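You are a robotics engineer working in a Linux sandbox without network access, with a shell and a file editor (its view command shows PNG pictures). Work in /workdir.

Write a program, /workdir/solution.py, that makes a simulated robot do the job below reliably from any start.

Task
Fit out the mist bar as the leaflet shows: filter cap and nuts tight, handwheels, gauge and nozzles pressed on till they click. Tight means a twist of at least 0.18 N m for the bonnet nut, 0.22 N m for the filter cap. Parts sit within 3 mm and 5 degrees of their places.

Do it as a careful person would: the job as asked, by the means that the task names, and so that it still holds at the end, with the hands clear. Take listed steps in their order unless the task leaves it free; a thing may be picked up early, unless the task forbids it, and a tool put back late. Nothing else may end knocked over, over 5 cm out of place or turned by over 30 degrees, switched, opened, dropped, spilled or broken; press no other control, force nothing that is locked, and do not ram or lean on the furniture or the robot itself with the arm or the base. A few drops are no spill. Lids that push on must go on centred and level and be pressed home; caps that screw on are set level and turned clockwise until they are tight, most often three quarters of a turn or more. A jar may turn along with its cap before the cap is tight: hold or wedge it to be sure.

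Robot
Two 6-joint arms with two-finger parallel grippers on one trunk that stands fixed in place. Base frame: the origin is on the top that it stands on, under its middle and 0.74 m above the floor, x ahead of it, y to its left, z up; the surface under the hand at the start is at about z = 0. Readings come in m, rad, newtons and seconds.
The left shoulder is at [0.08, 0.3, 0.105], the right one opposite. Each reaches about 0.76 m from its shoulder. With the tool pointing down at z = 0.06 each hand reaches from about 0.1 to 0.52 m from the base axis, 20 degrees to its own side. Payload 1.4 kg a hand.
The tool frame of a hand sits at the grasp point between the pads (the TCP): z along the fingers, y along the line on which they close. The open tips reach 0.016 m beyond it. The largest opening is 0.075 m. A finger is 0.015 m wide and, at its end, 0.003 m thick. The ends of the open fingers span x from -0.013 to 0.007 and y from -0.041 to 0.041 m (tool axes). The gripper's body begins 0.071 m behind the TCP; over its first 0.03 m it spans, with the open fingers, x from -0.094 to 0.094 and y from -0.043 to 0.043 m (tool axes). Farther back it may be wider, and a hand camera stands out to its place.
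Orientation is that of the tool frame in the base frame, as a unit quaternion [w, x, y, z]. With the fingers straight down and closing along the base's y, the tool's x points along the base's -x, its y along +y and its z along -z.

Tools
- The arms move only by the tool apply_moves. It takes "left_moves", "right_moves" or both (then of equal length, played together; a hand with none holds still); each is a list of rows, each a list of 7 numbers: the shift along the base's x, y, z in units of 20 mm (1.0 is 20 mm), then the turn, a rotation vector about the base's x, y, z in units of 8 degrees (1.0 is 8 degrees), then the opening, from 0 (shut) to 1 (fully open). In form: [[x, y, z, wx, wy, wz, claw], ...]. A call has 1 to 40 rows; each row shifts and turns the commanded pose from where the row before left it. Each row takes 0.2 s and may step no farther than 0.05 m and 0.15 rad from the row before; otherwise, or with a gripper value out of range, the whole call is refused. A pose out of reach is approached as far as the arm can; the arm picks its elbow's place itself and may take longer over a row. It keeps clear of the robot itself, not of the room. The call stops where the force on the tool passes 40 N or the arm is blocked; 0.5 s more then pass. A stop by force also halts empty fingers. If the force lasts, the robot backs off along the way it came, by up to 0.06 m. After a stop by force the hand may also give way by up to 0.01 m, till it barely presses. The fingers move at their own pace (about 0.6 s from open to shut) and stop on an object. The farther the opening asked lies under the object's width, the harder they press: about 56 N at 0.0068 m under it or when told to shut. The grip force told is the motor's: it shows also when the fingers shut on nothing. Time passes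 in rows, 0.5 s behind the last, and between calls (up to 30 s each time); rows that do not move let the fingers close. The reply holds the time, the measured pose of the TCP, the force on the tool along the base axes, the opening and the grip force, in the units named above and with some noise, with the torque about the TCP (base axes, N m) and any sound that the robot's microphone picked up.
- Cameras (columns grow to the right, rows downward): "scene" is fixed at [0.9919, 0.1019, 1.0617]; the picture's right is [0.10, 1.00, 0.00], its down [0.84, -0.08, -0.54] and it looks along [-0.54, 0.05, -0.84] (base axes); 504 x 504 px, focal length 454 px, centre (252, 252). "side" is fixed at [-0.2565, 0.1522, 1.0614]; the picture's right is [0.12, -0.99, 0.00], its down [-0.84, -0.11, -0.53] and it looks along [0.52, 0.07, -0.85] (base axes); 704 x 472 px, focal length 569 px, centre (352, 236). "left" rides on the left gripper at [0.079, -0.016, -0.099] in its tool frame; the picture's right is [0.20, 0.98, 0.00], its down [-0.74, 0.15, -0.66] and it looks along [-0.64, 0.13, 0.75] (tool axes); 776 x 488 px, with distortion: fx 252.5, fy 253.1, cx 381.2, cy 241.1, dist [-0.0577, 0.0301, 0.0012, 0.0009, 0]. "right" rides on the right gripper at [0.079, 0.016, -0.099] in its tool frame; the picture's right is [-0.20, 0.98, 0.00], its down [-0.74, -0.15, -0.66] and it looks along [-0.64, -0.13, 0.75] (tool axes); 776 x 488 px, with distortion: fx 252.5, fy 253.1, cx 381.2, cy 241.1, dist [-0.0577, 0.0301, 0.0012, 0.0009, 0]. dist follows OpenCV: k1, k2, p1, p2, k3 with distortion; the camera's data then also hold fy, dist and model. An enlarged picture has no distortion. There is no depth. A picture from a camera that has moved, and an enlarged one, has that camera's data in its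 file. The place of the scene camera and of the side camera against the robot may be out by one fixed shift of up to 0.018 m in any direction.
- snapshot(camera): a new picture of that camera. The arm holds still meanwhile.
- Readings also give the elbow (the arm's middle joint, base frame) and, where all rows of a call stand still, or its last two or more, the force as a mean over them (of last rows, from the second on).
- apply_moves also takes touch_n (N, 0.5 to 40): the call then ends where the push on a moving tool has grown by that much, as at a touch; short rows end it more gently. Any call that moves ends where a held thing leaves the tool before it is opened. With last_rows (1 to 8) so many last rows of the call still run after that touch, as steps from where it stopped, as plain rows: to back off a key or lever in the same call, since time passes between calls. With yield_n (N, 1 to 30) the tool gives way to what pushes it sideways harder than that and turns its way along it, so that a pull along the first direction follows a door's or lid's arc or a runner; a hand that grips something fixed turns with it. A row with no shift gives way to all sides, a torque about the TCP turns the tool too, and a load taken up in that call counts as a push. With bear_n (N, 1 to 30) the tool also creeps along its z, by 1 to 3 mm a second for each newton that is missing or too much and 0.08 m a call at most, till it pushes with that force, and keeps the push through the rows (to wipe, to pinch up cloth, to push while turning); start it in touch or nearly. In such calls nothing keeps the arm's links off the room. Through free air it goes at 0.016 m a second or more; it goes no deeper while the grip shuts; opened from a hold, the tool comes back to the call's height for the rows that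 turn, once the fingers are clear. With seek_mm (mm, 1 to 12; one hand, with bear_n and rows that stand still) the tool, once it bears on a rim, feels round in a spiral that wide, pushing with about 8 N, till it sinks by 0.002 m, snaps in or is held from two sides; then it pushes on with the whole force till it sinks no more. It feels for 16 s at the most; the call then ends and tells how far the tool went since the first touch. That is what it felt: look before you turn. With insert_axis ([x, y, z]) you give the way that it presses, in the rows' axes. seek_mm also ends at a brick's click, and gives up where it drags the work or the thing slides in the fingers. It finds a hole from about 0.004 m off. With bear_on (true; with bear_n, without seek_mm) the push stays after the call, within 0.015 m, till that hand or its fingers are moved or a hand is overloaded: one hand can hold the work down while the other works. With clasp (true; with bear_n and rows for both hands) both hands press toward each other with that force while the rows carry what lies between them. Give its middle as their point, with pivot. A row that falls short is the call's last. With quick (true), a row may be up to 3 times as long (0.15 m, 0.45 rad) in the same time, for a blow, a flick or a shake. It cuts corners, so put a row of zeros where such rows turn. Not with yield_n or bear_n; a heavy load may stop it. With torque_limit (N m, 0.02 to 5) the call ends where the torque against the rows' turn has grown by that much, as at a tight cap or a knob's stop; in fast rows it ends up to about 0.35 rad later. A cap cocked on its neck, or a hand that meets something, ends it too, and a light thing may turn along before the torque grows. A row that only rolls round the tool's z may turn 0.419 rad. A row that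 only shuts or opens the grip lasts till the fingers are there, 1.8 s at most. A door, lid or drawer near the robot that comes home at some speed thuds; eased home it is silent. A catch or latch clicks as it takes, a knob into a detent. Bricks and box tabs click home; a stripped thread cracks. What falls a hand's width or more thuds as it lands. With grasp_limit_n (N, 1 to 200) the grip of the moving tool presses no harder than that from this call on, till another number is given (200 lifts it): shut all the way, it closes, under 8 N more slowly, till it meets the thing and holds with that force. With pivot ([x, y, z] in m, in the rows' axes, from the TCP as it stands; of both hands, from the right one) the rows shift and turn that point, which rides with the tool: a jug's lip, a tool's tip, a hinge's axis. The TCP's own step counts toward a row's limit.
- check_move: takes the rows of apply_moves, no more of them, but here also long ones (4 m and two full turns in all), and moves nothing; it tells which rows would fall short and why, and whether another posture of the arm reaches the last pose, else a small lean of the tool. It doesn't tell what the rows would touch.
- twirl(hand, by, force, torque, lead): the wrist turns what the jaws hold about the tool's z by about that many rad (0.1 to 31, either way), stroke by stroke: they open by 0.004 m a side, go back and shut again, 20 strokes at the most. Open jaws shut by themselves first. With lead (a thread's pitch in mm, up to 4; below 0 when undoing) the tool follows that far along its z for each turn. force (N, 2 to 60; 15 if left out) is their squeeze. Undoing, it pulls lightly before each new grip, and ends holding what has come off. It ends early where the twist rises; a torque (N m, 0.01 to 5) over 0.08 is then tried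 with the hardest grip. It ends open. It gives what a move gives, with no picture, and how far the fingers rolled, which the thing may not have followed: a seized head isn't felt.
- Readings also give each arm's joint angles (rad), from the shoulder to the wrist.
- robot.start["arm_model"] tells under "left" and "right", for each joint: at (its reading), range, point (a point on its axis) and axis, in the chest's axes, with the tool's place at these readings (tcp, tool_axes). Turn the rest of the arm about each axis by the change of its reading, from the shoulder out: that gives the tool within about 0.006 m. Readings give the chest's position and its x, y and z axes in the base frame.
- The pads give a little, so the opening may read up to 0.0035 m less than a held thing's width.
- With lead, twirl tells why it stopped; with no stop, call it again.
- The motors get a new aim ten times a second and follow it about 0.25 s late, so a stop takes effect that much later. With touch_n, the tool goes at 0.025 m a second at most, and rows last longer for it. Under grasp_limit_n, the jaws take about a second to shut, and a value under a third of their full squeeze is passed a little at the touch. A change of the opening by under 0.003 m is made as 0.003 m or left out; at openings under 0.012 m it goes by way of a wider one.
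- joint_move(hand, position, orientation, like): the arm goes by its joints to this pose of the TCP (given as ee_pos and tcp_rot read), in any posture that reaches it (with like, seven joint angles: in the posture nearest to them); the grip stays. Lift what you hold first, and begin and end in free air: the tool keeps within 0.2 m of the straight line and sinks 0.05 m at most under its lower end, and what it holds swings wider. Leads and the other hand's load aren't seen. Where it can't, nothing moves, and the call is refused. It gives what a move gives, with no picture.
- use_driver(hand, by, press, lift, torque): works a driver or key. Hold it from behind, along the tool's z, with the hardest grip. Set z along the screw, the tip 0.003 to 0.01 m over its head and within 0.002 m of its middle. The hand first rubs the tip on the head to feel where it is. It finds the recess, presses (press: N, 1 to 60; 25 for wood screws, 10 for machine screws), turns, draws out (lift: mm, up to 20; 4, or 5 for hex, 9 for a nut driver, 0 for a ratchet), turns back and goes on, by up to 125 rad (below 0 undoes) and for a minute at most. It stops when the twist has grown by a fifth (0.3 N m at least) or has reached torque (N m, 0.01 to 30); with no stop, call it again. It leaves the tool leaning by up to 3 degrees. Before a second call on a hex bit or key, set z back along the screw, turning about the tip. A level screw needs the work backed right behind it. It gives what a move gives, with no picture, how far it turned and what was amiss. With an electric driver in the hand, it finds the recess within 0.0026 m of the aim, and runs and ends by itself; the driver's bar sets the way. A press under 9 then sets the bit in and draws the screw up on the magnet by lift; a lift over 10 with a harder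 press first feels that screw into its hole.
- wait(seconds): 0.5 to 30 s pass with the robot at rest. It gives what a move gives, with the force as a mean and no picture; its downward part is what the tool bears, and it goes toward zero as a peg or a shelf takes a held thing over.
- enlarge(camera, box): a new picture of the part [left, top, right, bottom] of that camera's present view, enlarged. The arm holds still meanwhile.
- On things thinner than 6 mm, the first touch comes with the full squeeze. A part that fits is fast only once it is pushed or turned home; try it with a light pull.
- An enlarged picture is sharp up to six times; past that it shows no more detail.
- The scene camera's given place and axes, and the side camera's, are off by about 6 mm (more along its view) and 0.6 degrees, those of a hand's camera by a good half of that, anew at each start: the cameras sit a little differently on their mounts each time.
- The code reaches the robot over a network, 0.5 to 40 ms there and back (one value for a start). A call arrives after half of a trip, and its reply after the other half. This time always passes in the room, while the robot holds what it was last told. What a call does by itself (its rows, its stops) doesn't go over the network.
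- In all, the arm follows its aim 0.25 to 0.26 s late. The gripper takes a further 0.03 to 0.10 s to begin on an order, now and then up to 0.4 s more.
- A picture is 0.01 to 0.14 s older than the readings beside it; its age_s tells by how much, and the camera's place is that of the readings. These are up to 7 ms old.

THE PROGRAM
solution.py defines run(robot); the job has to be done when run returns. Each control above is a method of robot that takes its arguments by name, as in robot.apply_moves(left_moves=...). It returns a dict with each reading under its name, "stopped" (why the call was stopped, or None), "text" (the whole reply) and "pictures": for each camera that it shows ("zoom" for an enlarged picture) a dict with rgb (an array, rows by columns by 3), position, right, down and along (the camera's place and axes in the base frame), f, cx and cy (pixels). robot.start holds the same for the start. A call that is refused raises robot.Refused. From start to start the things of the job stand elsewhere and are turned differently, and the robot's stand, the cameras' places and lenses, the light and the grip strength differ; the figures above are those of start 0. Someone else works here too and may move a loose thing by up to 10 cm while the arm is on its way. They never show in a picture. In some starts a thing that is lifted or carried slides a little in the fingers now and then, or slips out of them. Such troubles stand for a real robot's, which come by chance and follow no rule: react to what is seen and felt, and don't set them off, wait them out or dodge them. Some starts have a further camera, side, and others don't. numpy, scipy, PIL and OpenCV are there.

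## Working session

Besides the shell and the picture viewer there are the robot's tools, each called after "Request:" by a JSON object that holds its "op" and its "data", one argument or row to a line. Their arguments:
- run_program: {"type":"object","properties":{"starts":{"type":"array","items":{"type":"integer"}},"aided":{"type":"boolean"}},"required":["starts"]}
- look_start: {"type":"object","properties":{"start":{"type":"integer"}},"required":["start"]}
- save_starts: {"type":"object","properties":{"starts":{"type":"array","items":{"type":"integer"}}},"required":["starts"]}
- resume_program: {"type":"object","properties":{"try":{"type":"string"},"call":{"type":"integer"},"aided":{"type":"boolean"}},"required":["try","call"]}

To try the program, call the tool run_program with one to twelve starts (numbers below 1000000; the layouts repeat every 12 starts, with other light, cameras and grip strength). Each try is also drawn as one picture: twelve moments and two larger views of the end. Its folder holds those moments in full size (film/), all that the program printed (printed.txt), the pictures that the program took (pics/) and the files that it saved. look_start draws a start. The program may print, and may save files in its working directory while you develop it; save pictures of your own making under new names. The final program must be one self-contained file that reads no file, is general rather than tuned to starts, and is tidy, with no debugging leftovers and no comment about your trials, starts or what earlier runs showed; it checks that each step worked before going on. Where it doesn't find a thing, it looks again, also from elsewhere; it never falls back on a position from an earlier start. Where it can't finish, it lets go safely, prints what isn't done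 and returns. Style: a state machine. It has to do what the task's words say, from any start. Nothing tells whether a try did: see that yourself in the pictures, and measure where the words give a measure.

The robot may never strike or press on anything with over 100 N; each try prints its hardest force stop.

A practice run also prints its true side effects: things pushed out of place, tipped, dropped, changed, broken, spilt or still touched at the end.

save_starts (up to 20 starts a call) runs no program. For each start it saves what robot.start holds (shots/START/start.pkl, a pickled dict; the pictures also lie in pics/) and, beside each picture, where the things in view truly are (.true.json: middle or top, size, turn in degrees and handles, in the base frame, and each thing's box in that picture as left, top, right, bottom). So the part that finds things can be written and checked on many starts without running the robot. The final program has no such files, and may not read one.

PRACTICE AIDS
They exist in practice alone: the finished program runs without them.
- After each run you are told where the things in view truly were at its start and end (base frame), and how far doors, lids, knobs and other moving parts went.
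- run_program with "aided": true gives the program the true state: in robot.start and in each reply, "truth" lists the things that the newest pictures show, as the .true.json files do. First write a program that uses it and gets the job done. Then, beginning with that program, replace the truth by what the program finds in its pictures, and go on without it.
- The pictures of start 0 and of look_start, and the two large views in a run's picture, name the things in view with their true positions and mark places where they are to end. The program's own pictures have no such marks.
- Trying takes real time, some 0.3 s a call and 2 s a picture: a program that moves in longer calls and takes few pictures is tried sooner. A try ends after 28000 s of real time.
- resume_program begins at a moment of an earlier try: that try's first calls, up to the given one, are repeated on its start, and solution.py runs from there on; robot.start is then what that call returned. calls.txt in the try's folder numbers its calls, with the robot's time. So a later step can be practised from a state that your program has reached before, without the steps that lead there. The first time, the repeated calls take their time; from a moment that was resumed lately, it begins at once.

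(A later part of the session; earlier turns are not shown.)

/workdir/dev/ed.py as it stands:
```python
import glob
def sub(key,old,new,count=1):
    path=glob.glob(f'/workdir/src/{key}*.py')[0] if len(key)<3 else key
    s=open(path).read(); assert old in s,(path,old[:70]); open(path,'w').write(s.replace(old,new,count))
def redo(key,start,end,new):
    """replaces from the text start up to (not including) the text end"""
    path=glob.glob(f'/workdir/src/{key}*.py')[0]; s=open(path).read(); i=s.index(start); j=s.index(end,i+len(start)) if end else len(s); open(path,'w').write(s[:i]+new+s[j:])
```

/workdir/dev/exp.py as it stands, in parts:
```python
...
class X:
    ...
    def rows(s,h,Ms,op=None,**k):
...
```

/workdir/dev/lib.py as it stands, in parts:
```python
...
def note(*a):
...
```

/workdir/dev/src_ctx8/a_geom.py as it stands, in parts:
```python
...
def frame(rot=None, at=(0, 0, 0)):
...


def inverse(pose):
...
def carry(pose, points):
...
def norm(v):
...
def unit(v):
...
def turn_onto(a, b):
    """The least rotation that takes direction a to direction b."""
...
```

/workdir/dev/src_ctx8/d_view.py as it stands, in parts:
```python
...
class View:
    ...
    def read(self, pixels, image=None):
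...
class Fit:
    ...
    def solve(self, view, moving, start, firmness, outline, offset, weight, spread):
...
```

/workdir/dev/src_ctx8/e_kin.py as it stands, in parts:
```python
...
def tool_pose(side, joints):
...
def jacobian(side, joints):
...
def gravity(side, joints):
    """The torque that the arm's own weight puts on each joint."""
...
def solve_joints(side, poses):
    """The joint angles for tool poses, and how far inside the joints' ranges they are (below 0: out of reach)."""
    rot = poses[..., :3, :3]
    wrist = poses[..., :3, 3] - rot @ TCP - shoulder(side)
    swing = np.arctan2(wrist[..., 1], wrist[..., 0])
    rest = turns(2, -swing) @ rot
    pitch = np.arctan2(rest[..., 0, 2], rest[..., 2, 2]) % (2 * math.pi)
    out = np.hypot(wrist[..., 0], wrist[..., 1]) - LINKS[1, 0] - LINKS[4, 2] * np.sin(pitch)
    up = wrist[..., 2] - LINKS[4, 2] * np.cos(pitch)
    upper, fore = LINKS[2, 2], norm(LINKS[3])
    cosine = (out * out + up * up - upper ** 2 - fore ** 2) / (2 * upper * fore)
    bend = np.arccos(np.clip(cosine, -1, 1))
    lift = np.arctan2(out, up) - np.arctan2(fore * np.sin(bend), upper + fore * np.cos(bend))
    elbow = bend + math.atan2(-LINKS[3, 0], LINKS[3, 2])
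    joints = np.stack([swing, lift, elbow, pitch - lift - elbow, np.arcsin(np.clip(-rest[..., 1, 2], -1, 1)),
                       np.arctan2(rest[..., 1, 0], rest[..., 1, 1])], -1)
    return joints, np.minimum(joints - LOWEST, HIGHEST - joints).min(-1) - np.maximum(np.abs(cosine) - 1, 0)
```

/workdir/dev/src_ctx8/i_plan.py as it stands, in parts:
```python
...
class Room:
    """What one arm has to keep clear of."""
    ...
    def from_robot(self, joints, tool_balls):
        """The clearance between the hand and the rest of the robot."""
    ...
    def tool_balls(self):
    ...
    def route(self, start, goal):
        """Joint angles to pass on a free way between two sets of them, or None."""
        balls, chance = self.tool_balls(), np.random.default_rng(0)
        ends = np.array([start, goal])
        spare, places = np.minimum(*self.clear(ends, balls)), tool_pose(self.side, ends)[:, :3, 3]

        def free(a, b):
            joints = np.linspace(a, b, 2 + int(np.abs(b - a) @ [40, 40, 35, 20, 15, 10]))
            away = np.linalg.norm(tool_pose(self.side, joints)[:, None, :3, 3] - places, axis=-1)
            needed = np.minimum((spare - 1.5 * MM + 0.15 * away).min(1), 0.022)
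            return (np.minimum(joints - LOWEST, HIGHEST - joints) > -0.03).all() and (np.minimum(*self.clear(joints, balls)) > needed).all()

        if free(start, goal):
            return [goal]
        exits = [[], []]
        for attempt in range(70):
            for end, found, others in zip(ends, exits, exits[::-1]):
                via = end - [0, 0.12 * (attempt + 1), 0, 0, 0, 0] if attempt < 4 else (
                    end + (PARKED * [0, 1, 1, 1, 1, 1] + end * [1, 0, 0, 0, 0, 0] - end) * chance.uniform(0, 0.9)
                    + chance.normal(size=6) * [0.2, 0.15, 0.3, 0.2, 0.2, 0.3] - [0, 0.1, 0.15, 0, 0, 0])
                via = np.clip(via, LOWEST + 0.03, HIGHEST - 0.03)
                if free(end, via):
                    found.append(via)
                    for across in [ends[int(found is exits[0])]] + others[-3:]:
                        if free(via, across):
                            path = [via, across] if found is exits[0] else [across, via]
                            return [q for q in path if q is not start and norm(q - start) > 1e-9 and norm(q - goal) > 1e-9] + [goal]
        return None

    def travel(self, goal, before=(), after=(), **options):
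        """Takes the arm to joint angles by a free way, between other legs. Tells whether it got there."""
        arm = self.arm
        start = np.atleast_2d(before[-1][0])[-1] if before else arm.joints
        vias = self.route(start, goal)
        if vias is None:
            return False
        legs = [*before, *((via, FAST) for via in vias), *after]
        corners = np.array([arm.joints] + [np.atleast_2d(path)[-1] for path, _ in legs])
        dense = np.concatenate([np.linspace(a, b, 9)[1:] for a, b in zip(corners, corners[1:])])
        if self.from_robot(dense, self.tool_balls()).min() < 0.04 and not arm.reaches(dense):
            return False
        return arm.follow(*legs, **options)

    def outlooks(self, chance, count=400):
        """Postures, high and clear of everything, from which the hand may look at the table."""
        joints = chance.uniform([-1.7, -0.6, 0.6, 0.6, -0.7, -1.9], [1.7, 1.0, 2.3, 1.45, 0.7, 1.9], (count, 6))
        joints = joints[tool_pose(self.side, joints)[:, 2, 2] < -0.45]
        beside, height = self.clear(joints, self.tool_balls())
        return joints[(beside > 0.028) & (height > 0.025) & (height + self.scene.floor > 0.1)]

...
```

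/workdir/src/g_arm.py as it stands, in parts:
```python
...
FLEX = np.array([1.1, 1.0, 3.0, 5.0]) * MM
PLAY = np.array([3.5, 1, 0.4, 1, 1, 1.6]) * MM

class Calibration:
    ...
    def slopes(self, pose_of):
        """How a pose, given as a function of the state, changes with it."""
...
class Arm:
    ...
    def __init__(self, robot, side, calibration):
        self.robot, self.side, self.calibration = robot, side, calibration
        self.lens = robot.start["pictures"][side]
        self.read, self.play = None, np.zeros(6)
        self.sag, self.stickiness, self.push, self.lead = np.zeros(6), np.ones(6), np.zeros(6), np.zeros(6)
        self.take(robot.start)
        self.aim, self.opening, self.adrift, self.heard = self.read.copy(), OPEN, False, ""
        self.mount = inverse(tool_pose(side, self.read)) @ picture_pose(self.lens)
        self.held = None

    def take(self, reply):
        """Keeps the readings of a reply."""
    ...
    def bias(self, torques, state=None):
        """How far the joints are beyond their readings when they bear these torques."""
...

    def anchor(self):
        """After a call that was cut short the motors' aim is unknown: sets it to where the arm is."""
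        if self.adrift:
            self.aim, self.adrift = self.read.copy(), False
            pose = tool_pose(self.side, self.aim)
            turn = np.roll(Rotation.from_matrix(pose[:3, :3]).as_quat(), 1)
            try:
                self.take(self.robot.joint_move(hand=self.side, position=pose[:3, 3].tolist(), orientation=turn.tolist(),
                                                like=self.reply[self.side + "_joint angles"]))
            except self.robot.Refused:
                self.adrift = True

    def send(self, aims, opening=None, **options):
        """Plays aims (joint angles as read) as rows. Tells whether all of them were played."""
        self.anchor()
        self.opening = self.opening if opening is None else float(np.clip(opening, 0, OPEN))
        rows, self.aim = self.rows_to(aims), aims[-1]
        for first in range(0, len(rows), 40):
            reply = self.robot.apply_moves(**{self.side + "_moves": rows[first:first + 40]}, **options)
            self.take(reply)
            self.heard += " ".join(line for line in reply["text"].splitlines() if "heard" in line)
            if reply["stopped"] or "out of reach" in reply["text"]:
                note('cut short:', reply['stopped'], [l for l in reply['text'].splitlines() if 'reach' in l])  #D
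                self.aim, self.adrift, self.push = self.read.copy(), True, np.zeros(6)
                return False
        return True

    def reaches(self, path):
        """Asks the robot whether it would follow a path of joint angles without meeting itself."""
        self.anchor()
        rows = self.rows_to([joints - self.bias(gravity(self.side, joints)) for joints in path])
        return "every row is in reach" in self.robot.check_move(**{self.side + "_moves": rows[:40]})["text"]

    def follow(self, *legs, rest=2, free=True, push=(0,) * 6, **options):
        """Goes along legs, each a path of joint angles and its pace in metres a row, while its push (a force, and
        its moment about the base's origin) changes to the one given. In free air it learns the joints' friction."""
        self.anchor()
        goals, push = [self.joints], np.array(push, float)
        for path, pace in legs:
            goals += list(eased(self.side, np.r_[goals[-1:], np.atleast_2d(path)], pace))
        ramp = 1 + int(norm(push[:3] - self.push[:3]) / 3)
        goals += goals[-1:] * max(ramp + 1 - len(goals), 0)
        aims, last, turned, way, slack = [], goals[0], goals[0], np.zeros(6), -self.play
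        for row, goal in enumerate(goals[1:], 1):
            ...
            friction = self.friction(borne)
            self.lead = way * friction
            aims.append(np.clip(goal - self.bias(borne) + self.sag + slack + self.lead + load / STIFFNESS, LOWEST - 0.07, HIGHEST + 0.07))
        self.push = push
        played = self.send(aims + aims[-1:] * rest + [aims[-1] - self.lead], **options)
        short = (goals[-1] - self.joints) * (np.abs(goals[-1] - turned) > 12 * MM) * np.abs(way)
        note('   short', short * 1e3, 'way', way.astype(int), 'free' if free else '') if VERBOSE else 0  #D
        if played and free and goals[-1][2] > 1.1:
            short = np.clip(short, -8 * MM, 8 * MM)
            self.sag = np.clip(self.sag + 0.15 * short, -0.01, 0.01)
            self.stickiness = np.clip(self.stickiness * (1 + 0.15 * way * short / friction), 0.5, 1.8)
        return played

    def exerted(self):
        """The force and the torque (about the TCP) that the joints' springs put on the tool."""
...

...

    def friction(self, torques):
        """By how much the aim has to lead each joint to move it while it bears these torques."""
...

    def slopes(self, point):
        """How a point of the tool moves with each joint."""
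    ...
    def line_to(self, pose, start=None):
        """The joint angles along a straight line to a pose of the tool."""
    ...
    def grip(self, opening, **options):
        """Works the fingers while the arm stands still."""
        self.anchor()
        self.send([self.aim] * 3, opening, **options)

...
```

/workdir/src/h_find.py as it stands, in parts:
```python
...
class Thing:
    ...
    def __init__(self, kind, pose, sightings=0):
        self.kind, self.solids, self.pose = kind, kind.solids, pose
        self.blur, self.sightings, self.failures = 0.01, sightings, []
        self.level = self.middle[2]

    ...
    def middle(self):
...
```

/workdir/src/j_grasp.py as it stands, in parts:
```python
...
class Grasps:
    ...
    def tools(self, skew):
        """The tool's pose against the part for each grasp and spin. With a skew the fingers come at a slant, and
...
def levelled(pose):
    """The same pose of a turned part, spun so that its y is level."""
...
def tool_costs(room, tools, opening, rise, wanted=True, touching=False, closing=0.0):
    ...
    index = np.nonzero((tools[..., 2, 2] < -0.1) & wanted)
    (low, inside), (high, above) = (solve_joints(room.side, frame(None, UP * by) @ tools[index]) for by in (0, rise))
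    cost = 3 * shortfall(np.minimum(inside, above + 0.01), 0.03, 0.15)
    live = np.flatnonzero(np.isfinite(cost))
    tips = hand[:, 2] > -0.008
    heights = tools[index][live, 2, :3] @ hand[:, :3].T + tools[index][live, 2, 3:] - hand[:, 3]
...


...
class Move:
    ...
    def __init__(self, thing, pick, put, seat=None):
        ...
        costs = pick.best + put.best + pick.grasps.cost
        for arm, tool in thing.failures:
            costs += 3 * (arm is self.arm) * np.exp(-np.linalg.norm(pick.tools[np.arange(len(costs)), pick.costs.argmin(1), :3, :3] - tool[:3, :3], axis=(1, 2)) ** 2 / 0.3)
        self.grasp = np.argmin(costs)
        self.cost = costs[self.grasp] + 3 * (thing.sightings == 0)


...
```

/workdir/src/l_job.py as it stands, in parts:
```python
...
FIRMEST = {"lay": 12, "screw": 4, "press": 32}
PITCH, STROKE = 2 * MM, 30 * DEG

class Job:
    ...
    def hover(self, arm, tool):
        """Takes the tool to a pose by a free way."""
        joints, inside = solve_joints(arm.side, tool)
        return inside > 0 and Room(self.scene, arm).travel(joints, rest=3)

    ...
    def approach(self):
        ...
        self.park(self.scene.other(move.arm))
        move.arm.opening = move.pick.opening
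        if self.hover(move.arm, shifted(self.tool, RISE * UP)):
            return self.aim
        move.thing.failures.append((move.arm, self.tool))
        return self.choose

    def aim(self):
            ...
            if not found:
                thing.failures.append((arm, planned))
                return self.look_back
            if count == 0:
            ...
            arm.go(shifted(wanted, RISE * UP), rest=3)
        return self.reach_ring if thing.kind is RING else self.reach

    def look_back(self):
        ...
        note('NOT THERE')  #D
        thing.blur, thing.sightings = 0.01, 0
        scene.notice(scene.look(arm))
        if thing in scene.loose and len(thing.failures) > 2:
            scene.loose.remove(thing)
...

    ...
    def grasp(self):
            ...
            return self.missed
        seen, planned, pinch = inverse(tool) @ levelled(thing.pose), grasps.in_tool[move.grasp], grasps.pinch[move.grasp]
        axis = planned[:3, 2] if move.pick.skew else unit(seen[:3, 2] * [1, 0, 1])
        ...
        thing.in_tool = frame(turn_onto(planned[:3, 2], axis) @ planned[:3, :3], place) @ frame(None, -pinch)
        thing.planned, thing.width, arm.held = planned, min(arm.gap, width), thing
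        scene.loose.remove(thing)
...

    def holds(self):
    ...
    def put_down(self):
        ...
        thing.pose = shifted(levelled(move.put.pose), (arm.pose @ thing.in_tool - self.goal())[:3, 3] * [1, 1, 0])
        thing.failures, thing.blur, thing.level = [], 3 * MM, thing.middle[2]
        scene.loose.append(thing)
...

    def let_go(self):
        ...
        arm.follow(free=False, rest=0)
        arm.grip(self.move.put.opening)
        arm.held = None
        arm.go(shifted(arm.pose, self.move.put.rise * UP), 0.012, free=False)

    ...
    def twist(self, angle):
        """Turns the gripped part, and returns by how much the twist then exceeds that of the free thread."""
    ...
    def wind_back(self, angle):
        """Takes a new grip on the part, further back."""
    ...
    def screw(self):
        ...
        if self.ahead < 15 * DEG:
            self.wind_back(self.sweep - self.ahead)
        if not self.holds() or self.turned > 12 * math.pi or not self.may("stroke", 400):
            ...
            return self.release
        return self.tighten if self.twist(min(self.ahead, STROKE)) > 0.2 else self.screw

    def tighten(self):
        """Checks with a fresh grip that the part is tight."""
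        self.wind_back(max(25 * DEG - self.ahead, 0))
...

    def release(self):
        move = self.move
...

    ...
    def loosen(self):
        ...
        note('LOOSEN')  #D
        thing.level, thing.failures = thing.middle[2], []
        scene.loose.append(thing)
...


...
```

```bash
cd /workdir && rm -rf dev/src_ctx9 && cp -r src dev/src_ctx9
cd dev && cat > e1.py <<'E'
from ed import *
# ---- arm
sub('g','PLAY = np.array([3.5, 1, 0.4, 1, 1, 1.6]) * MM','PLAY, SAG = np.array([3.5, 1, 0.4, 1, 1, 1.6]) * MM, np.array([0, -2, -2, -2, 0, 0]) * MM')
sub('g','self.sag, self.stickiness, self.push, self.lead = np.zeros(6), np.ones(6), np.zeros(6), np.zeros(6)','self.stickiness, self.push = np.ones(6), np.zeros(6)')
sub('g','        self.held = None\n','        self.held, self.failures = None, []\n')
redo('g','    def anchor(self):','    def send(','''    def solve(self, poses):
        """The joint angles for tool poses, and how far inside the motors' ranges they are (below 0: out of reach)."""
        joints, beyond = solve_joints(self.side, poses)
        return joints, self.inside(joints) - beyond

    def inside(self, joints):
        reading = joints - self.bias(0)
        return np.minimum(reading - LOWEST, HIGHEST - reading).min(-1)

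    def anchor(self):
        """Tells the motors their aim outright, as after a call that was cut short it is unknown."""
        pose = tool_pose(self.side, self.aim)
        turn = np.roll(Rotation.from_matrix(pose[:3, :3]).as_quat(), 1)
        with contextlib.suppress(self.robot.Refused):
            self.take(self.robot.joint_move(hand=self.side, position=pose[:3, 3].tolist(), orientation=turn.tolist(),
                                            like=self.reply[self.side + "_joint angles"]))
            self.adrift = False

''')
sub('g','''        """Plays aims (joint angles as read) as rows. Tells whether all of them were played."""
        self.anchor()
''','''        """Plays aims (joint angles as read) as rows. Tells whether all of them were played."""
        if self.adrift:
            self.anchor()
        aims = np.clip(aims, LOWEST - [0, 0, 0.07, 0, 0, 0], HIGHEST)
''')
sub('g','''        """Asks the robot whether it would follow a path of joint angles without meeting itself."""
        self.anchor()
''','''        """Asks the robot whether it would follow a path of joint angles without meeting itself."""
        if self.adrift:
            self.anchor()
''')
sub('g','''        self.anchor()
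        goals, push = [self.joints]''','''        goals, push = [self.joints]''')
sub('g','''            self.lead = way * friction
            aims.append(np.clip(goal - self.bias(borne) + self.sag + slack + self.lead + load / STIFFNESS, LOWEST - 0.07, HIGHEST + 0.07))
''','''            aims.append(goal - self.bias(borne) + SAG + slack + way * friction + load / STIFFNESS)
''')
sub('g','[aims[-1] - self.lead]','[aims[-1] - way * friction]')
sub('g','''        if played and free and goals[-1][2] > 1.1:
            short = np.clip(short, -8 * MM, 8 * MM)
            self.sag = np.clip(self.sag + 0.15 * short, -0.01, 0.01)
            self.stickiness = np.clip(self.stickiness * (1 + 0.15 * way * short / friction), 0.5, 1.8)
''','''        if played and free and goals[-1][2] > 1.1 and legs and legs[-1][1] < FAST:
            self.stickiness = np.clip(self.stickiness * (1 + 0.08 * way * np.clip(short, -8 * MM, 8 * MM) / friction), 0.7, 1.4)
''')
redo('g','    def exerted(self):','    def friction(','''    def exerted(self):  #D
        return np.linalg.lstsq(jacobian(self.side, self.joints).T, STIFFNESS * (self.aim - self.read - SAG), rcond=1e-3)[0]  #D
  #D
    def dip(self, point, depth):
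        """Lowers a point of the tool by the shoulder joint alone, step by step till it is there or stands on something.
        The other joints stick and keep it on its way."""
        level, slope = carry(self.pose, point)[2] - depth, -self.slopes(point)[2, 1]
        friction, aim = self.friction(gravity(self.side, self.read))[1], self.aim.copy()
        aim[1] = self.read[1] + SAG[1] + 0.7 * friction
        for _ in range(14):
            above = carry(self.pose, point)[2] - level
            if above < 0.6 * MM or (aim - self.read - SAG)[1] > 1.25 * friction + 3 * MM / slope:
                break
            aim[1] += np.clip(0.85 * above, 1.2 * MM, 5 * MM) / slope
            if not self.send([aim] * 2):
                return
        note('   dip', depth * 1e3, 'left', above * 1e3, 'calls', _, 'lead', (aim - self.read - SAG)[1] / friction)  #D
        aim[1] = self.read[1] + SAG[1]
        self.send([aim])

''')
sub('g','''        """Works the fingers while the arm stands still."""
        self.anchor()
''','''        """Works the fingers while the arm stands still."""
''')
sub('e','''    """The joint angles for tool poses, and how far inside the joints' ranges they are (below 0: out of reach)."""''','''    """The joint angles for tool poses, and how far beyond the stretched arm those lie."""''')
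sub('e','np.minimum(joints - LOWEST, HIGHEST - joints).min(-1) - np.maximum(np.abs(cosine) - 1, 0)','np.maximum(np.abs(cosine) - 1, 0)')
sub('i','(np.minimum(joints - LOWEST, HIGHEST - joints) > -0.03).all() and (np','(np')
sub('i','via = np.clip(via, LOWEST + 0.03, HIGHEST - 0.03)','via = np.clip(via, LOWEST + 0.08, HIGHEST - 0.08)')
sub('j','(solve_joints(room.side, frame(None, UP * by) @ tools[index]) for by in (0, rise))','(room.arm.solve(frame(None, UP * by) @ tools[index]) for by in (0, rise))')
sub('l','joints, inside = solve_joints(arm.side, tool)','joints, inside = arm.solve(tool)')
E
python e1.py; grep -n "solve_joints\|^import\|^from" ../src/*.py | cut -c1-150; sed -n '/^class Backdrop/,$p' ../src/d_view.py | head -90
```

```text
../src/a_geom.py:1:import collections
../src/a_geom.py:2:import copy
../src/a_geom.py:3:import functools
../src/a_geom.py:4:import itertools
../src/a_geom.py:5:import math
../src/a_geom.py:7:import cv2
../src/a_geom.py:8:import numpy as np
../src/a_geom.py:9:from scipy.spatial import ConvexHull
../src/a_geom.py:10:from scipy.spatial.transform import Rotation
../src/e_kin.py:63:def solve_joints(side, poses):
../src/g_arm.py:120:        joints, beyond = solve_joints(self.side, poses)
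../src/g_arm.py:220:        return solve_joints(self.side, np.array([stepped(start, span * (i + 1) / count) for i in range(count)]))[0]
../src/l_job.py:439:        arm.follow((solve_joints(arm.side, axis @ frames(turns(2, angles), np.zeros(3)) @ inverse(axis) @ tool)[0], pace), **optio
class Backdrop:
    """The hues of a view beside what the bodies known so far should show there."""

    GRAIN = 3

    def __init__(self, view, bodies):
        self.view, self.hues = view, hues_of(view.rgb)
        columns, rows = (np.arange(-(-size // self.GRAIN)) * self.GRAIN + 1.0 for size in (view.width, view.height))
        self.pixels = np.stack(np.meshgrid(columns, rows), -1)
        self.far, self.paint, _ = (a.reshape(self.pixels.shape[:2]) for a in view.cast(self.pixels.reshape(-1, 2), bodies))

    def add(self, body, kind):
        (middle,), (depth,) = self.view.project(carry(body.pose, kind.middle))
        size = 2.5 * kind.reach * self.view.f / max(depth - kind.reach, 1e-3)
        near = np.nonzero((np.abs(self.pixels - middle) < size).all(-1))
        if len(near[0]):
            far, paint, owner = self.view.cast(self.pixels[near], [body])
            first = (owner == 0) & (far < self.far[near] + 5 * MM)
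            near = tuple(index[first] for index in near)
            self.far[near], self.paint[near] = far[first], paint[first]

    def rate(self, skin, poses):
        """For each pose of a skin: how much better it would explain the picture (as an area), how well its hues agree
        (up to 1), and which share of it is in sight."""
        eye = self.view.pose[:3, 3]
        local = np.einsum("nji,nj->ni", poses[:, :3, :3], eye - poses[:, :3, 3])
        far = np.linalg.norm(local[:, None] - skin.points, axis=-1)
        area = np.maximum(local @ skin.faces.T - (skin.points * skin.faces).sum(1), 0) / far
        points = skin.points @ np.swapaxes(poses[:, :3, :3], 1, 2) + poses[:, None, :3, 3]
        pixels, depth = self.view.project(points.reshape(-1, 3))
        shown = (self.view.shows(pixels, 0) & (depth > 0.02)).reshape(area.shape)
        u, v = np.moveaxis(np.where(shown[..., None], pixels.reshape(*area.shape, 2) + 0.5, 0).astype(int), -1, 0)
        cell, hues = (v // self.GRAIN, u // self.GRAIN), self.hues[v, u]
        seen = area * (shown & (far < self.far[cell] + 8 * MM))
        agree = (seen * LIKENESS[skin.paint, hues]).sum(1)
        gain = (agree - (seen * LIKENESS[self.paint[cell], hues]).sum(1)) / 2
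        return gain, agree / (seen.sum(1) + 1e-12), seen.sum(1) / (area.sum(1) + 1e-12)

    def area(self, skin, pose):
        toward = unit((self.view.pose[:3, 3] - carry(pose, skin.points[0])) @ pose[:3, :3])
        return np.maximum(skin.faces @ toward, 0).sum()

    def slide(self, skin, pose, reach, turn=0.0, about=(0, 0, 0)):
        """Slides and turns a pose on its level to where it explains the picture best."""
        moves = np.array(list(itertools.product((0, -1, 1, -2, 2), (0, -1, 1, -2, 2), (0, -1, 1) if turn else (0,)))) / [2, 2, 1]
        for share in (1, 0.5, 0.25, 0.12):
            rots, pivot = turns(2, moves[:, 2] * turn * share), carry(pose, about)
            poses = frames(rots, pivot - rots @ pivot + moves * [1, 1, 0] * reach * share) @ pose
            pose = poses[np.argmax(self.rate(skin, poses)[0])]
        return pose

    def spots(self, hue, least):
        """The pixel, the half width and the place of each unexplained spot of a hue that is at least that wide."""
        strange = (LIKENESS[self.paint, hue] < 0).astype(np.uint8)
        strange = cv2.erode(strange, np.ones((2, 2), np.uint8)).repeat(self.GRAIN, 0).repeat(self.GRAIN, 1)
        mask = ((self.hues == hue) & strange[:self.view.height, :self.view.width]).astype(np.uint8)
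        inside = cv2.distanceTransform(cv2.morphologyEx(mask, cv2.MORPH_CLOSE, np.ones((3, 3), np.uint8)), cv2.DIST_L2, 3)
        count, labels, boxes, _ = cv2.connectedComponentsWithStats((inside > 1).astype(np.uint8))
        for label in range(1, count):
            left, top, width, height = boxes[label, :4]
            box = np.s_[top:top + height, left:left + width]
            v, u = np.add(np.unravel_index(np.argmax(inside[box] * (labels[box] == label)), (height, width)), (top, left))
            far = self.far[v // self.GRAIN, u // self.GRAIN]
            place = self.view.pose[:3, 3] + self.view.rays([u, v])[0] * far
            size = inside[v, u] * self.view.project(place)[1][0] / self.view.f
            if size > least and far < 0.75:
                yield np.array([u, v], float), size, place


class Outline:
    """The edges that a body should show in a view: where they are and how the colour changes across them."""

    def __init__(self, view, body, others, spacing=5.0):
        points, tangents = contours_of(body, view.pose[:3, 3])
        pixels, depth = view.project(points)
        along = view.project(points + tangents * 0.1)[0] - pixels
        length = np.maximum(np.linalg.norm(along, axis=1), 1e-9)
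        stride = np.clip(np.round(spacing / (10 * length)), 1, 6).astype(int)
        index = np.flatnonzero(view.shows(pixels) & (depth > 0.02) & (np.arange(len(points)) % stride == 0))
        across = along[index, ::-1] * [1, -1] / length[index, None]
        run, paint, owner = view.cast(np.r_[pixels[index] - 0.7 * across, pixels[index] + 0.7 * across], [body] + others)
        run, paint, owner = run.reshape(2, -1), paint.reshape(2, -1), owner.reshape(2, -1)
        far = np.linalg.norm(points[index] - view.pose[:3, 3], axis=1)
        slack = 1.5 * MM + 3 * far / view.f
        seen = (owner == 0).any(0) & ((run > far - slack - 4 * MM * (owner == 0)) | (owner < 0)).all(0)
        change = PALETTE[paint[1]] - PALETTE[paint[0]]
        keep = seen & (np.linalg.norm(change, axis=1) > 35) & (paint != PAINT["unknown"]).all(0)
        self.index, self.across, self.change, self.paint = index[keep], across[keep], change[keep], paint[:, keep]
        self.points, self.pixels = points[self.index], pixels[self.index]
        self.weight = np.minimum(10 * length[self.index] * stride[self.index] / spacing, 1.0)
```

```bash
cd /workdir && diff -rq src dev/src_ctx9; grep -n "self.sag\|self.lead\|contextlib\|def solve\|def inside" src/*.py | cut -c1-140; grep -n "def truth_of" -A14 dev/lib.py | cut -c1-200; cat dev/exp2.py | head -40 | cut -c1-200
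```

```text
Files src/e_kin.py and dev/src_ctx9/e_kin.py differ
Files src/g_arm.py and dev/src_ctx9/g_arm.py differ
Files src/i_plan.py and dev/src_ctx9/i_plan.py differ
Files src/j_grasp.py and dev/src_ctx9/j_grasp.py differ
Files src/l_job.py and dev/src_ctx9/l_job.py differ
src/d_view.py:236:    def solve(self, view, moving, start, firmness, outline, offset, weight, spread):
src/e_kin.py:63:def solve_joints(side, poses):
src/g_arm.py:118:    def solve(self, poses):
src/g_arm.py:123:    def inside(self, joints):
src/g_arm.py:131:        with contextlib.suppress(self.robot.Refused):
18:def truth_of(job):
19-    """true place of the listed thing of the moved kind that is nearest to the seat: in the bar frame against the seat's xy"""
20-    T=DBG.spy and getattr(DBG.spy,'truth',None); m=job.move
21-    if not T or not m.seat: return ''
22-    if isinstance(T,dict): T=T.get('things',[])
23-    key=m.thing.kind.name.split()[-1]; c=[t for t in T if key in t['name'] and 'centre' in t]
24-    if not c: return ''
25-    at=(job.scene.bar@m.seat.pose)[:3,3]; g=lambda t: np.array(t['centre'])
26-    t=min(c,key=lambda t:norm(g(t)[:2]-at[:2]))
27-    if norm(g(t)[:2]-at[:2])>.03: return ''
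28-    return 'TRUE %s z%s yaw %s tilt %s'%(np.round(((g(t)-at)@job.scene.bar[:3,:3])[:2]*1e3),np.round(np.array(t.get('foot_top_z',[0]))*1e3),t.get('yaw'),t.get('tilt'))
from lib import *
import exp,kin,time
from exp import X,keep,zoom_at,camT
def which(robot):
    d=[norm(np.r_[robot.start['left_ee_pos'],robot.start['right_ee_pos']]-np.r_[s['left_ee_pos'],s['right_ee_pos']]) for s in (pickle.load(open(f'/workdir/shots/{i}/start.pkl','rb')) for i in range(12
    return int(np.argmin(d))
def setup(robot):
    s=which(robot); B=pickle.load(open('/workdir/dev/bars.pkl','rb'))[s][0][2]; h='left' if s in (0,1,2,7,9) else 'right'
    truth={}
    for f in glob.glob(f'/workdir/shots/{s}/pics/*.true.json'):
        import json
        for t in json.load(open(f))['things']: truth[tuple(t['centre'])]=t
    obs=[Obstacle(B@frame(None,(.08,.29,.04)),(.30,.16,.04)),Obstacle(B@frame(None,(.08,.31,.12)),(.30,.15,.04)),Obstacle(B@frame(None,(.08,.33,.24)),(.30,.14,.08)),
         Obstacle(B@frame(None,(.035,.027,.032)),(.22,.07,.034)),Obstacle(B@frame(None,(-.135,0,.045)),(.035,.045)),Obstacle(frame(None,(0,0,.5)),(.06,.6)),
         Obstacle(frame(None,(.1,-.36*SIDES[h],.3)),(.2,.14,.3)),Obstacle(B@frame(None,(.38,.07,0)),(.15,.12,.025)),Obstacle(B@frame(None,(-.31,.11,0)),(.12,.08,.035))]
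    obs+=[Obstacle(frame(None,(*t['centre'][:2],0)),(.042 if 'nozzle' in t['name'] else t['size'][0]/2,t['foot_top_z'][1])) for t in truth.values()]
    return s,B,h,list(truth.values()),obs
def free(h,q,obs,low=.07,m=.012):
    b=arm_balls(h,np.atleast_2d(q),hand_balls(h,.075)); return (clearance(b,obs)>m)&(height_over_table(b[:,:176])>low)
def pathfree(h,a,b,obs,**k): return free(h,np.linspace(a,b,25),obs,**k).all()
def goq(x,h,b,hold=1,**k):
    a=solve_joints(h,x.cmd[h])[0]; n=1
    while True:
        Ms=tool_pose(h,np.linspace(a,b,n+1)); ds=np.array([step_between(Ms[i],Ms[i+1]) for i in range(n)])
        if np.linalg.norm(ds[:,:3],axis=1).max()<0.045 and np.linalg.norm(ds[:,3:],axis=1).max()<0.14: break
        n+=1
    return x.rows(h,list(Ms[1:])+[Ms[-1]]*hold,**k)
def cur(x,h): return solve_joints(h,x.cmd[h])[0]
def park(x):
    for h in SIDES: goq(x,h,np.array([0,-.5,1.9,1.3,0,0]),0)
def route(x,h,q,obs,rng,**k):
    a=cur(x,h)
    if pathfree(h,a,q,obs,**k): goq(x,h,q); return True
    for _ in range(150):
        v=a+(q-a)*rng.uniform()+rng.normal(size=6)*.15-[0,rng.uniform(0,.6),0,0,0,0]
        if (v>LOWEST).all() and (v<HIGHEST).all() and pathfree(h,a,v,obs,**k) and pathfree(h,v,q,obs,**k): goq(x,h,v,0); goq(x,h,q); return True
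    return False
def looking(h,mount,P,dist,elev,az,spin):
    d=np.array([math.cos(elev)*math.cos(az),math.cos(elev)*math.sin(az),-math.sin(elev)]); R=turn_onto(UP,d)@rot_z(spin)
    return solve_joints(h,frame(R,P-d*dist)@inverse(mount))
```

```bash
cd /workdir/dev && cat > e2.py <<'E'
from ed import *
sub('a','import collections\n','import collections\nimport contextlib\n')
# ---- failures count against tool poses
sub('j','''    live = np.flatnonzero(np.isfinite(cost))
    tips = hand''','''    for tool, weight in room.arm.failures:
        cost += weight * np.exp(-np.linalg.norm((tools[index] - tool)[:, :3] * [1, 1, 1, 15], axis=(1, 2)) ** 2 / 0.3)
    live = np.flatnonzero(np.isfinite(cost))
    tips = hand''')
redo('j','        for arm, tool in thing.failures:','        self.grasp = np.argmin(costs)','')
sub('h','self.blur, self.sightings, self.failures = 0.01, sightings, []','self.blur, self.sightings, self.absences = 0.01, sightings, 0')
sub('l','''        move.thing.failures.append((move.arm, self.tool))
        return self.choose
''','''        move.arm.failures.append((self.tool, 8))
        return self.choose
''')
sub('l','''        move.arm.opening = move.pick.opening
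''','''        move.arm.anchor()
        move.arm.opening = move.pick.opening
''')
sub('l','''                thing.failures.append((arm, planned))
''','''                arm.failures.append((planned, 1))
''')
sub('l','''        return self.reach_ring if thing.kind is RING else self.reach
''','''        if not Room(scene, arm).permits(arm.line_to(self.tool)):
            arm.failures.append((self.tool, 12))
            return self.choose
        return self.reach_ring if thing.kind is RING else self.reach
''')
sub('l','''        thing.blur, thing.sightings = 0.01, 0
''','''        thing.blur, thing.sightings, thing.absences = 0.01, 0, thing.absences + 1
''')
sub('l','len(thing.failures) > 2','thing.absences > 2')
sub('l','''        move.thing.failures.append((move.arm, self.tool))
        move.arm.grip(move''','''        move.arm.failures.append((self.tool, 3))
        move.arm.grip(move''')
sub('l','thing.failures, thing.blur, thing.level = [], 3 * MM, thing.middle[2]','thing.blur, thing.level = 3 * MM, thing.middle[2]')
sub('l','thing.level, thing.failures = thing.middle[2], []','thing.level = thing.middle[2]')
redo('i','    def travel(','    def outlooks(','''    def permits(self, path):
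        """Tells whether the arm may follow a path of joint angles. Near its own body the robot is asked."""
        return self.from_robot(path, self.tool_balls()).min() > 0.04 or self.arm.reaches(path)

    def travel(self, goal, **options):
        """Takes the arm to joint angles by a free way. Tells whether it got there."""
        vias = self.route(self.arm.joints, goal)
        if vias is None or not self.permits(np.concatenate([np.linspace(a, b, 9)[1:] for a, b in zip([self.arm.joints] + vias, vias)])):
            return False
        return self.arm.follow(*((via, FAST) for via in vias), **options)

''')
# ---- grasp: axis point
redo('l','        seen, planned, pinch = inverse(tool)','        thing.planned, thing.width','''        planned, pinch = grasps.in_tool[move.grasp], grasps.pinch[move.grasp] * UP
        seen = planned if move.pick.skew else inverse(tool) @ levelled(thing.pose)
        place = carry(seen, pinch) * [1, 0, 1] + carry(planned, pinch) * [0, 1, 0]
        thing.in_tool = frame(turn_onto(planned[:3, 2], unit(seen[:3, 2] * [1, 0, 1])) @ planned[:3, :3], place) @ frame(None, -pinch)
''')
# ---- tightening
sub('l','''        return self.tighten if self.twist(min(self.ahead, STROKE)) > 0.2 else self.screw
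''','''        return self.tighten if self.twist(min(self.ahead, STROKE / 2 if self.turned > FREE_TURN else STROKE)) > 0.2 else self.screw
''')
redo('l','''        """Checks with a fresh grip that the part is tight."""''','    def release(','''        """Turns on with a fresh grip, in small steps, till the part is surely tight."""
        self.wind_back(max(45 * DEG - self.ahead, 0))
        self.felt = self.holds() and any(self.twist(step * DEG) > TIGHT for step in (8, 9, 11, 14))
        return self.release if self.felt else self.screw

''')
sub('l','PITCH, STROKE = 2 * MM, 30 * DEG','PITCH, STROKE, FREE_TURN, TIGHT = 2 * MM, 30 * DEG, 990 * DEG, 0.38')
sub('l','''        arm.grip(self.move.put.opening)
        self.turn(-angle, FAST)''','''        arm.grip(self.move.put.opening)
        self.turn(-min(angle, max(self.sweep - self.ahead, 0)), FAST)''')
sub('l','self.wind_back(self.sweep - self.ahead)','self.wind_back(self.sweep)')
E
python e2.py && grep -n "failures" ../src/*.py | cut -c1-150; grep -n "before=\|after=" ../src/*.py | head; grep -n "def doubt_of" -A14 ../src/*.py | cut -c1-170; grep -n "^class Fit" -A26 ../src/d_view.py | cut -c1-170
```

```text
../src/g_arm.py:65:        self.held, self.failures = None, []
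../src/j_grasp.py:80:    for tool, weight in room.arm.failures:
../src/l_job.py:111:        move.arm.failures.append((self.tool, 8))
../src/l_job.py:123:                arm.failures.append((planned, 1))
../src/l_job.py:136:            arm.failures.append((self.tool, 12))
../src/l_job.py:211:        move.arm.failures.append((self.tool, 3))
../src/l_job.py:289:            thing.failures.append((arm, self.tool))
../src/d_view.py:252:def doubt_of(shift, turn):
../src/d_view.py-253-    return np.diag(np.r_[np.broadcast_to(shift, 3), np.broadcast_to(turn, 3)] ** 2)
../src/d_view.py-254-
../src/d_view.py-255-
../src/d_view.py-256-def doubt_about(axes, body, shift, turn):
../src/d_view.py-257-    """The doubt of a body's pose that may shift along the axes of some frame and turn about them."""
../src/d_view.py-258-    rot = axes[:3, :3]
../src/d_view.py-259-    spread = np.block([[rot, np.cross(rot.T, body[:3, 3] - axes[:3, 3]).T], [np.zeros((3, 3)), rot]])
../src/d_view.py-260-    return spread @ doubt_of(shift, turn) @ spread.T
206:class Fit:
207-    """Moves a body till its outline lies on the picture's edges. `doubt` is the covariance of its
208-    pose beforehand (shift, then turn about its origin). Gives the pose, the share of the outline
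209-    that was found (`match`) and what the picture alone tells about the pose (`knowledge`, an
210-    information matrix, and `evidence`, its product with the step from the pose beforehand)."""
211-
212-    def __init__(self, view, body, others, doubt, reach, guess=None):
213-        self.pose, self.match, self.points, self.knowledge = body.pose, 0.0, 0, np.zeros((6, 6))
214-        self.evidence = np.zeros(6)
215-        moving, firmness = Body(body.solids, body.pose if guess is None else guess), np.linalg.inv(doubt)
216-        outline = Outline(view, moving, others)
217-        if len(outline.index) < 8:
218-            return
219-        scale = view.f / np.median(view.project(outline.points)[1])
220-        pixels = max(reach * scale, 2.0)
221-        if pixels > 5:
222-            offset = outline.across @ outline.best_shift(view, pixels)
223-            self.solve(view, moving, body.pose, firmness, outline, offset, outline.weight, 2.0)
224-            pixels = max(pixels / 2.5, 4.0)
225-        for size in (pixels, pixels * 0.7, max(pixels * 0.4, 2.5), 2.5, 2.0):
226-            outline = Outline(view, moving, others)
227-            if len(outline.index) < 8:
228-                return
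229-            offset, clear = outline.search(view, size)
230-            left = self.solve(view, moving, body.pose, firmness, outline, offset, clear * outline.weight, max(size / 3, 0.7))
231-        good = clear * (np.abs(left) < max(1.2, 0.5 * MM * scale))
232-        self.pose, self.points = moving.pose, float(outline.weight @ good)
```

```bash
cd /workdir/runs && for s in 1 4 0; do echo "== $s"; grep -h "MOVE .*nozzle\|INSPECT .*nozzle\|LOST\|SET ASIDE\|MISSED\|LOOSEN\|no move for .*nozzle" 036_start$s/log.txt | grep -A100 -m1 "nozzle" | sed 's/ t[0-9]* / /; s/TRUE.*//; s/  */ /g' | cut -c1-150 | head -22; done
```

```text
== 1
882 MOVE blue nozzle [507.4 -94.3 9.1] right tilt -67.5 h [0. 0. 65.3] skew 0 cost 5.66 seat [210. 66. 35.3]
920 INSPECT blue nozzle felt True seen True [-0.1 -0.1 -0.7] [-0.7 -0.2] 
920 MOVE orange nozzle [489. -4.9 8.2] right tilt 112 h [0. 0. 65.3] skew 0 cost 9.74 table [96.7 66.1 7.3]
938 MOVE orange nozzle [135.6 55.2 10.9] right tilt 52.5 h [0. 0. 65.3] skew 0 cost 4.86 seat [140. 66. 35.3]
976 INSPECT orange nozzle felt True seen True [0.3 -0.7 0.2] [-0.9 0.8] 
976 MOVE blue nozzle [437.3 263.5 9.1] left tilt -67.5 h [0. 0. 69.1] skew 0 cost 10.3 table [163.1 583.6 0. ]
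980 MOVE blue nozzle [436.5 262. 6.7] left tilt -97.5 h [0. 0. 69.1] skew 0 cost 11 table [273.5 -78.4 7.3]
998 MOVE blue nozzle [233.8 -85.9 8.5] left tilt 52.5 h [0. 0. 61.6] skew 0 cost 6.93 seat [0. 66. 35.3]
1033 INSPECT blue nozzle felt True seen True [0. -0. -0.5] [0.1 -0.6] 
1033 MOVE orange nozzle [353.7 -177.1 9.2] left tilt 52.5 h [0. 0. 65.3] skew 0 cost 5.87 seat [70. 66. 35.3]
1098 INSPECT orange nozzle felt False seen False [0. 0. 0.] [0. 0.] 
1100 LOST 0
1108 MOVE orange nozzle [457.8 289.6 8.9] left tilt 97.5 h [0. 0. 38.] skew 0 cost 10.7 table [178. 557.2 7.3]
1110 MOVE orange nozzle [456.7 287.9 5.8] left tilt 97.5 h [0. 0. 38.] skew 0 cost 12.9 table [222.7 563.3 7.3]
1138 MOVE orange nozzle [194.6 578.9 10.6] left tilt 52.5 h [0. 0. 65.3] skew 0 cost 5.29 seat [70. 66. 35.3]
1142 MOVE orange nozzle [194. 577.9 9.3] left tilt 52.5 h [0. 0. 65.3] skew 0 cost 5.54 seat [70. 66. 35.3]
1185 INSPECT orange nozzle felt True seen True [-0.1 -0.4 -0.1] [0.6 0.6] 
== 4
904 MOVE blue nozzle [298. -293.4 8.9] right tilt -67.5 h [0. 0. 69.1] skew 0 cost 11 table [185.5 -66.9 0. ]
909 MOVE blue nozzle [504.5 -552. 8.7] right tilt -67.5 h [0. 0. 69.1] skew 0 cost 6.81 table [227.1 -592.6 0. ]
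931 MOVE blue nozzle [190.7 -599.2 8.9] right tilt 52.5 h [0. 0. 65.3] skew 0 cost 5.49 seat [0. 66. 35.3]
964 INSPECT blue nozzle felt True seen True [0.1 -0.4 -0.1] [-0.2 0.6] 
964 MOVE blue nozzle [299.5 -293.8 9.1] right tilt 67.5 h [0. 0. 65.3] skew 0 cost 12.5 table [160.1 -91.5 0. ]
966 MOVE blue nozzle [299. -294.8 7.9] right tilt 67.5 h [0. 0. 65.3] skew 0 cost 12 table [210.1 -92.3 0. ]
968 MOVE blue nozzle [298.4 -294.7 9.4] right tilt 90 h [0. 0. 38.] skew 0 cost 16.8 table [281. -514.3 7.3]
971 MOVE blue nozzle [297.9 -294.4 11.2] right tilt 90 h [0. 0. 65.3] skew 0 cost 13.7 table [290.6 -691.4 7.3]
973 no move for blue nozzle [array([ 299.9155, -297.6952, 4.9142]), array([ 299.4559, -298.145 , 4.9249])]
976 no move for blue nozzle [array([ 299.9155, -297.6952, 4.9142]), array([ 299.4559, -298.145 , 4.9249])]
978 no move for blue nozzle [array([ 299.9155, -297.6952, 4.9142]), array([ 299.4559, -298.145 , 4.9249])]
981 no move for blue nozzle [array([ 299.9155, -297.6952, 4.9142]), array([ 299.4559, -298.145 , 4.9249])]
983 no move for blue nozzle [array([ 299.9155, -297.6952, 4.9142]), array([ 299.4559, -298.145 , 4.9249])]
987 no move for blue nozzle [array([ 299.9155, -297.6952, 4.9142]), array([ 299.4559, -298.145 , 4.9249])]
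990 no move for blue nozzle [array([ 299.9155, -297.6952, 4.9142]), array([ 299.4559, -298.145 , 4.9249])]
993 no move for blue nozzle [array([ 299.9155, -297.6952, 4.9142]), array([ 299.4559, -298.145 , 4.9249])]
996 no move for blue nozzle [array([ 299.9155, -297.6952, 4.9142]), array([ 299.4559, -298.145 , 4.9249])]
999 no move for blue nozzle [array([ 299.9155, -297.6952, 4.9142]), array([ 299.4559, -298.145 , 4.9249])]
1001 no move for blue nozzle [array([ 299.9155, -297.6952, 4.9142]), array([ 299.4559, -298.145 , 4.9249])]
1004 no move for blue nozzle [array([ 299.9155, -297.6952, 4.9142]), array([ 299.4559, -298.145 , 4.9249])]
1006 no move for blue nozzle [array([ 299.9155, -297.6952, 4.9142]), array([ 299.4559, -298.145 , 4.9249])]
1011 no move for blue nozzle [array([ 299.9155, -297.6952, 4.9142]), array([ 299.4559, -298.145 , 4.9249])]
== 0
1024 MOVE blue nozzle [192.4 40.7 8.5] left tilt -67.5 h [0. 0. 69.1] skew 0 cost 7.68 seat [0. 66. 35.3]
1121 SET ASIDE
1135 MOVE blue nozzle [345.7 302.7 39.9] left tilt 22.5 h [0. 0. 61.6] skew 0 cost 0.431 seat [0. 66. 35.3]
1203 SET ASIDE
1219 MOVE blue nozzle [450.4 378.9 40.6] left tilt 22.5 h [0. 0. 61.6] skew 0 cost 0.431 seat [0. 66. 35.3]
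1247 INSPECT blue nozzle felt True seen True [0.4 -0.3 0.2] [-0.5 0.1] 
1247 MOVE orange nozzle [218.5 -12.6 9.4] right tilt 75 h [0. 0. 61.6] skew 0 cost 9.9 seat [70. 66. 35.3]
1297 INSPECT orange nozzle felt False seen False [0. 0. 1.1] [0. 0.] 
1299 LOST 0
1306 MOVE orange nozzle [417. -17.3 9. ] right tilt 97.5 h [0. 0. 38.] skew 0 cost 22 table [97.3 4.8 7.3]
1310 MOVE orange nozzle [407.2 -20.3 9. ] right tilt 97.5 h [0. 0. 65.3] skew 0 cost 17.3 table [200.6 77.9 7.3]
1312 MOVE orange nozzle [408. -21.8 9. ] right tilt 97.5 h [0. 0. 65.3] skew 0 cost 18.8 table [212.1 100.4 7.3]
1314 MOVE orange nozzle [408. -20.3 9. ] right tilt 97.5 h [0. 0. 65.3] skew 0 cost 18.3 table [120.3 56.3 7.3]
1316 no move for orange nozzle [array([411.6159, -15.5027, -1.8302])]
1319 no move for orange nozzle [array([411.6159, -15.5027, -1.8302])]
1322 no move for orange nozzle [array([411.6159, -15.5027, -1.8302])]
1326 no move for orange nozzle [array([411.6159, -15.5027, -1.8302])]
1328 no move for orange nozzle [array([411.6159, -15.5027, -1.8302])]
1331 no move for orange nozzle [array([411.6159, -15.5027, -1.8302])]
1335 no move for orange nozzle [array([411.6159, -15.5027, -1.8302])]
1338 no move for orange nozzle [array([411.6159, -15.5027, -1.8302])]
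1340 no move for orange nozzle [array([411.6159, -15.5027, -1.8302])]
```

```bash
cd /workdir/runs && awk '$1>=1040 && $1<=1100' 036_start1/log.txt | grep -v "> \|again\|   dip\|nudged" | sed 's/ t[0-9]* / /; s/  */ /g; s/\[ /[/g' | cut -c1-125 | head -60; ls 036_start1/s10[4-9]*
```

```text
1046 down [-1.6 0.4 0.3 -1.5 9.9 -8.1]
1047 gap 18.7 width 20 force 51.5 [0. -0. 0.3 -0.5 -0.1 -0. ]
1049 held 1 0.81 104 [-0.9 -0.6 -0.2 4. -19.1 -5.1]
1049 sight 
1052 bar 0.81 246 slip [-0.7 -0.6 -0.4]
1053 held 1 0.8 87 [-0.1 0.2 -0.1 -2. -9.1 2.6]
1053 seat 0.9 113 [-0. 1.3 -0.8]
1053 sight [-0.7 1.9 25. -1. -17.4] TRUE [-3. -4.] z[59. 140.] yaw -179.0 tilt 1
1055 held 1 0.73 86 [-0.2 0. 0.1 -0.8 -9.2 1. ]
1055 seat 0.89 87 [0.2 0.4 0.9]
1055 sight [0. -1.9 15.2 0.8 0.2] TRUE [-2. -7.] z[49. 130.] yaw -179.0 tilt 1
1057 held 1 0.79 91 [0.2 0. -0.2 -0.2 3.6 0.2]
1057 seat 0.89 117 [-0. 0.1 -0.8]
1057 sight [0.4 2. 23. 1.5 0.8] TRUE [-2. -2.] z[57. 138.] yaw -179.0 tilt 1
1062 dipped [-0.4 1.2 15.2 1.7 29.6] depth -0.789
1063 pushed [-0.4 1.2 15. 1.6 28.4] depth -0.596
1064 held 1 0.69 82 [0.3 0.2 -0.4 -1.4 6. 1.8]
1064 seat 0.89 92 [-0.8 -0.7 -1.2]
1064 sight [0.2 1.3 16.3 4.8 35.5] TRUE [-2. -3.] z[49. 130.] yaw -179.0 tilt 3
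1066 held 1 0.79 89 [0.1 -0. -0.1 0.1 3.5 -0.1]
1066 seat 0.9 127 [-0.4 0.8 0.9]
1066 sight [0.3 1.9 23. 4.4 36.5] TRUE [-2. -1.] z[57. 138.] yaw -179.0 tilt 3
1068 held 1 0.81 94 [0.1 0. -0.1 -0.3 1.3 0.4]
1068 seat 0.88 105 [0. -0.4 -0. ]
1068 sight [0.3 1.9 19.9 4.5 3.2] TRUE [-2. -2.] z[54. 134.] yaw -179.0 tilt 1
1074 dipped [0.5 3.2 15.4 4.4 20.1] depth -1.02
1075 pushed [0.5 4.2 15.7 4.2 16. ] depth -1.28
1076 held 1 0.79 95 [1.7 0.2 -2.4 -1.5 40.8 2. ]
1076 seat 0.91 93 [0.2 -0.3 -0.7]
1076 sight [0.1 1.6 16.5 6.6 57.9] TRUE [-2. -1.] z[49. 130.] yaw -179.0 tilt 5
1078 held 1 0.85 91 [0.1 -0.1 -0. 0.4 1.6 -0.5]
1078 seat 0.89 123 [-0.3 0.6 1.1]
1078 sight [0.4 3.2 23.4 4.6 57.8] TRUE [-2. 1.] z[57. 138.] yaw -179.0 tilt 4
1080 held 1 0.84 96 [0. 0. 0. -0.2 2.6 0.3]
1080 seat 0.93 88 [0.1 -0.3 -0.4]
1080 sight [0.1 2. 19.4 3.1 3.3] TRUE [-2. -3.] z[54. 134.] yaw -179.0 tilt 1
1088 dipped [0.9 16. 9. 3.5 17.9] depth 5.4
1089 F 0 [-0.1 0.2 2.8 1.8 3.5] [-2.7 0.5 -2.2] 
1090 F 0 [-0.3 1.1 -0.1 0.7 -4.6] [0.1 -0.2 -0.1] 
1091 F 0 [-0.2 2.8 -2.7 0.4 -9.7] [-1.1 0.7 0.8] 
1092 F 0 [-0.2 2.7 -4.1 0.4 -11.1] [-0. -0.1 -0.3] 
1093 F 4 [-1.2 2.2 -8. 2.5 0. ] [-5.2 0.4 -2.9] 
1094 F 4 [-2.4 2. -10.5 5.5 -3.2] [-3.5 -0.5 -3.6] 
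1098 seat 0.33 22 [-1.6 -0.5 -0.2]
1098 fitted 0 0.16 8.63 [-0. 1.1 0.5 -18.8 3.7 -0. ]
1098 fitted 0.006 0.145 8.32 [-0.1 -0. 3.6 11.2 -42.7 0. ]
1098 fitted 0.014 0.21 13.8 [0. -0.3 12.4 28.1 12.8 0. ]
1098 INSPECT orange nozzle felt False seen False [0. 0. 0.] [0. 0.] 
1100 LOST 0
036_start1/s1049_held.jpg
036_start1/s1053_held.jpg
036_start1/s1053_seat.jpg
036_start1/s1055_held.jpg
036_start1/s1055_seat.jpg
036_start1/s1057_held.jpg
036_start1/s1057_seat.jpg
036_start1/s1064_held.jpg
036_start1/s1064_seat.jpg
036_start1/s1066_held.jpg
036_start1/s1066_seat.jpg
036_start1/s1068_held.jpg
036_start1/s1068_seat.jpg
036_start1/s1076_held.jpg
036_start1/s1076_seat.jpg
036_start1/s1078_held.jpg
036_start1/s1078_seat.jpg
036_start1/s1080_held.jpg
036_start1/s1080_seat.jpg
036_start1/s1098_fitted.jpg
036_start1/s1098_seat.jpg
```

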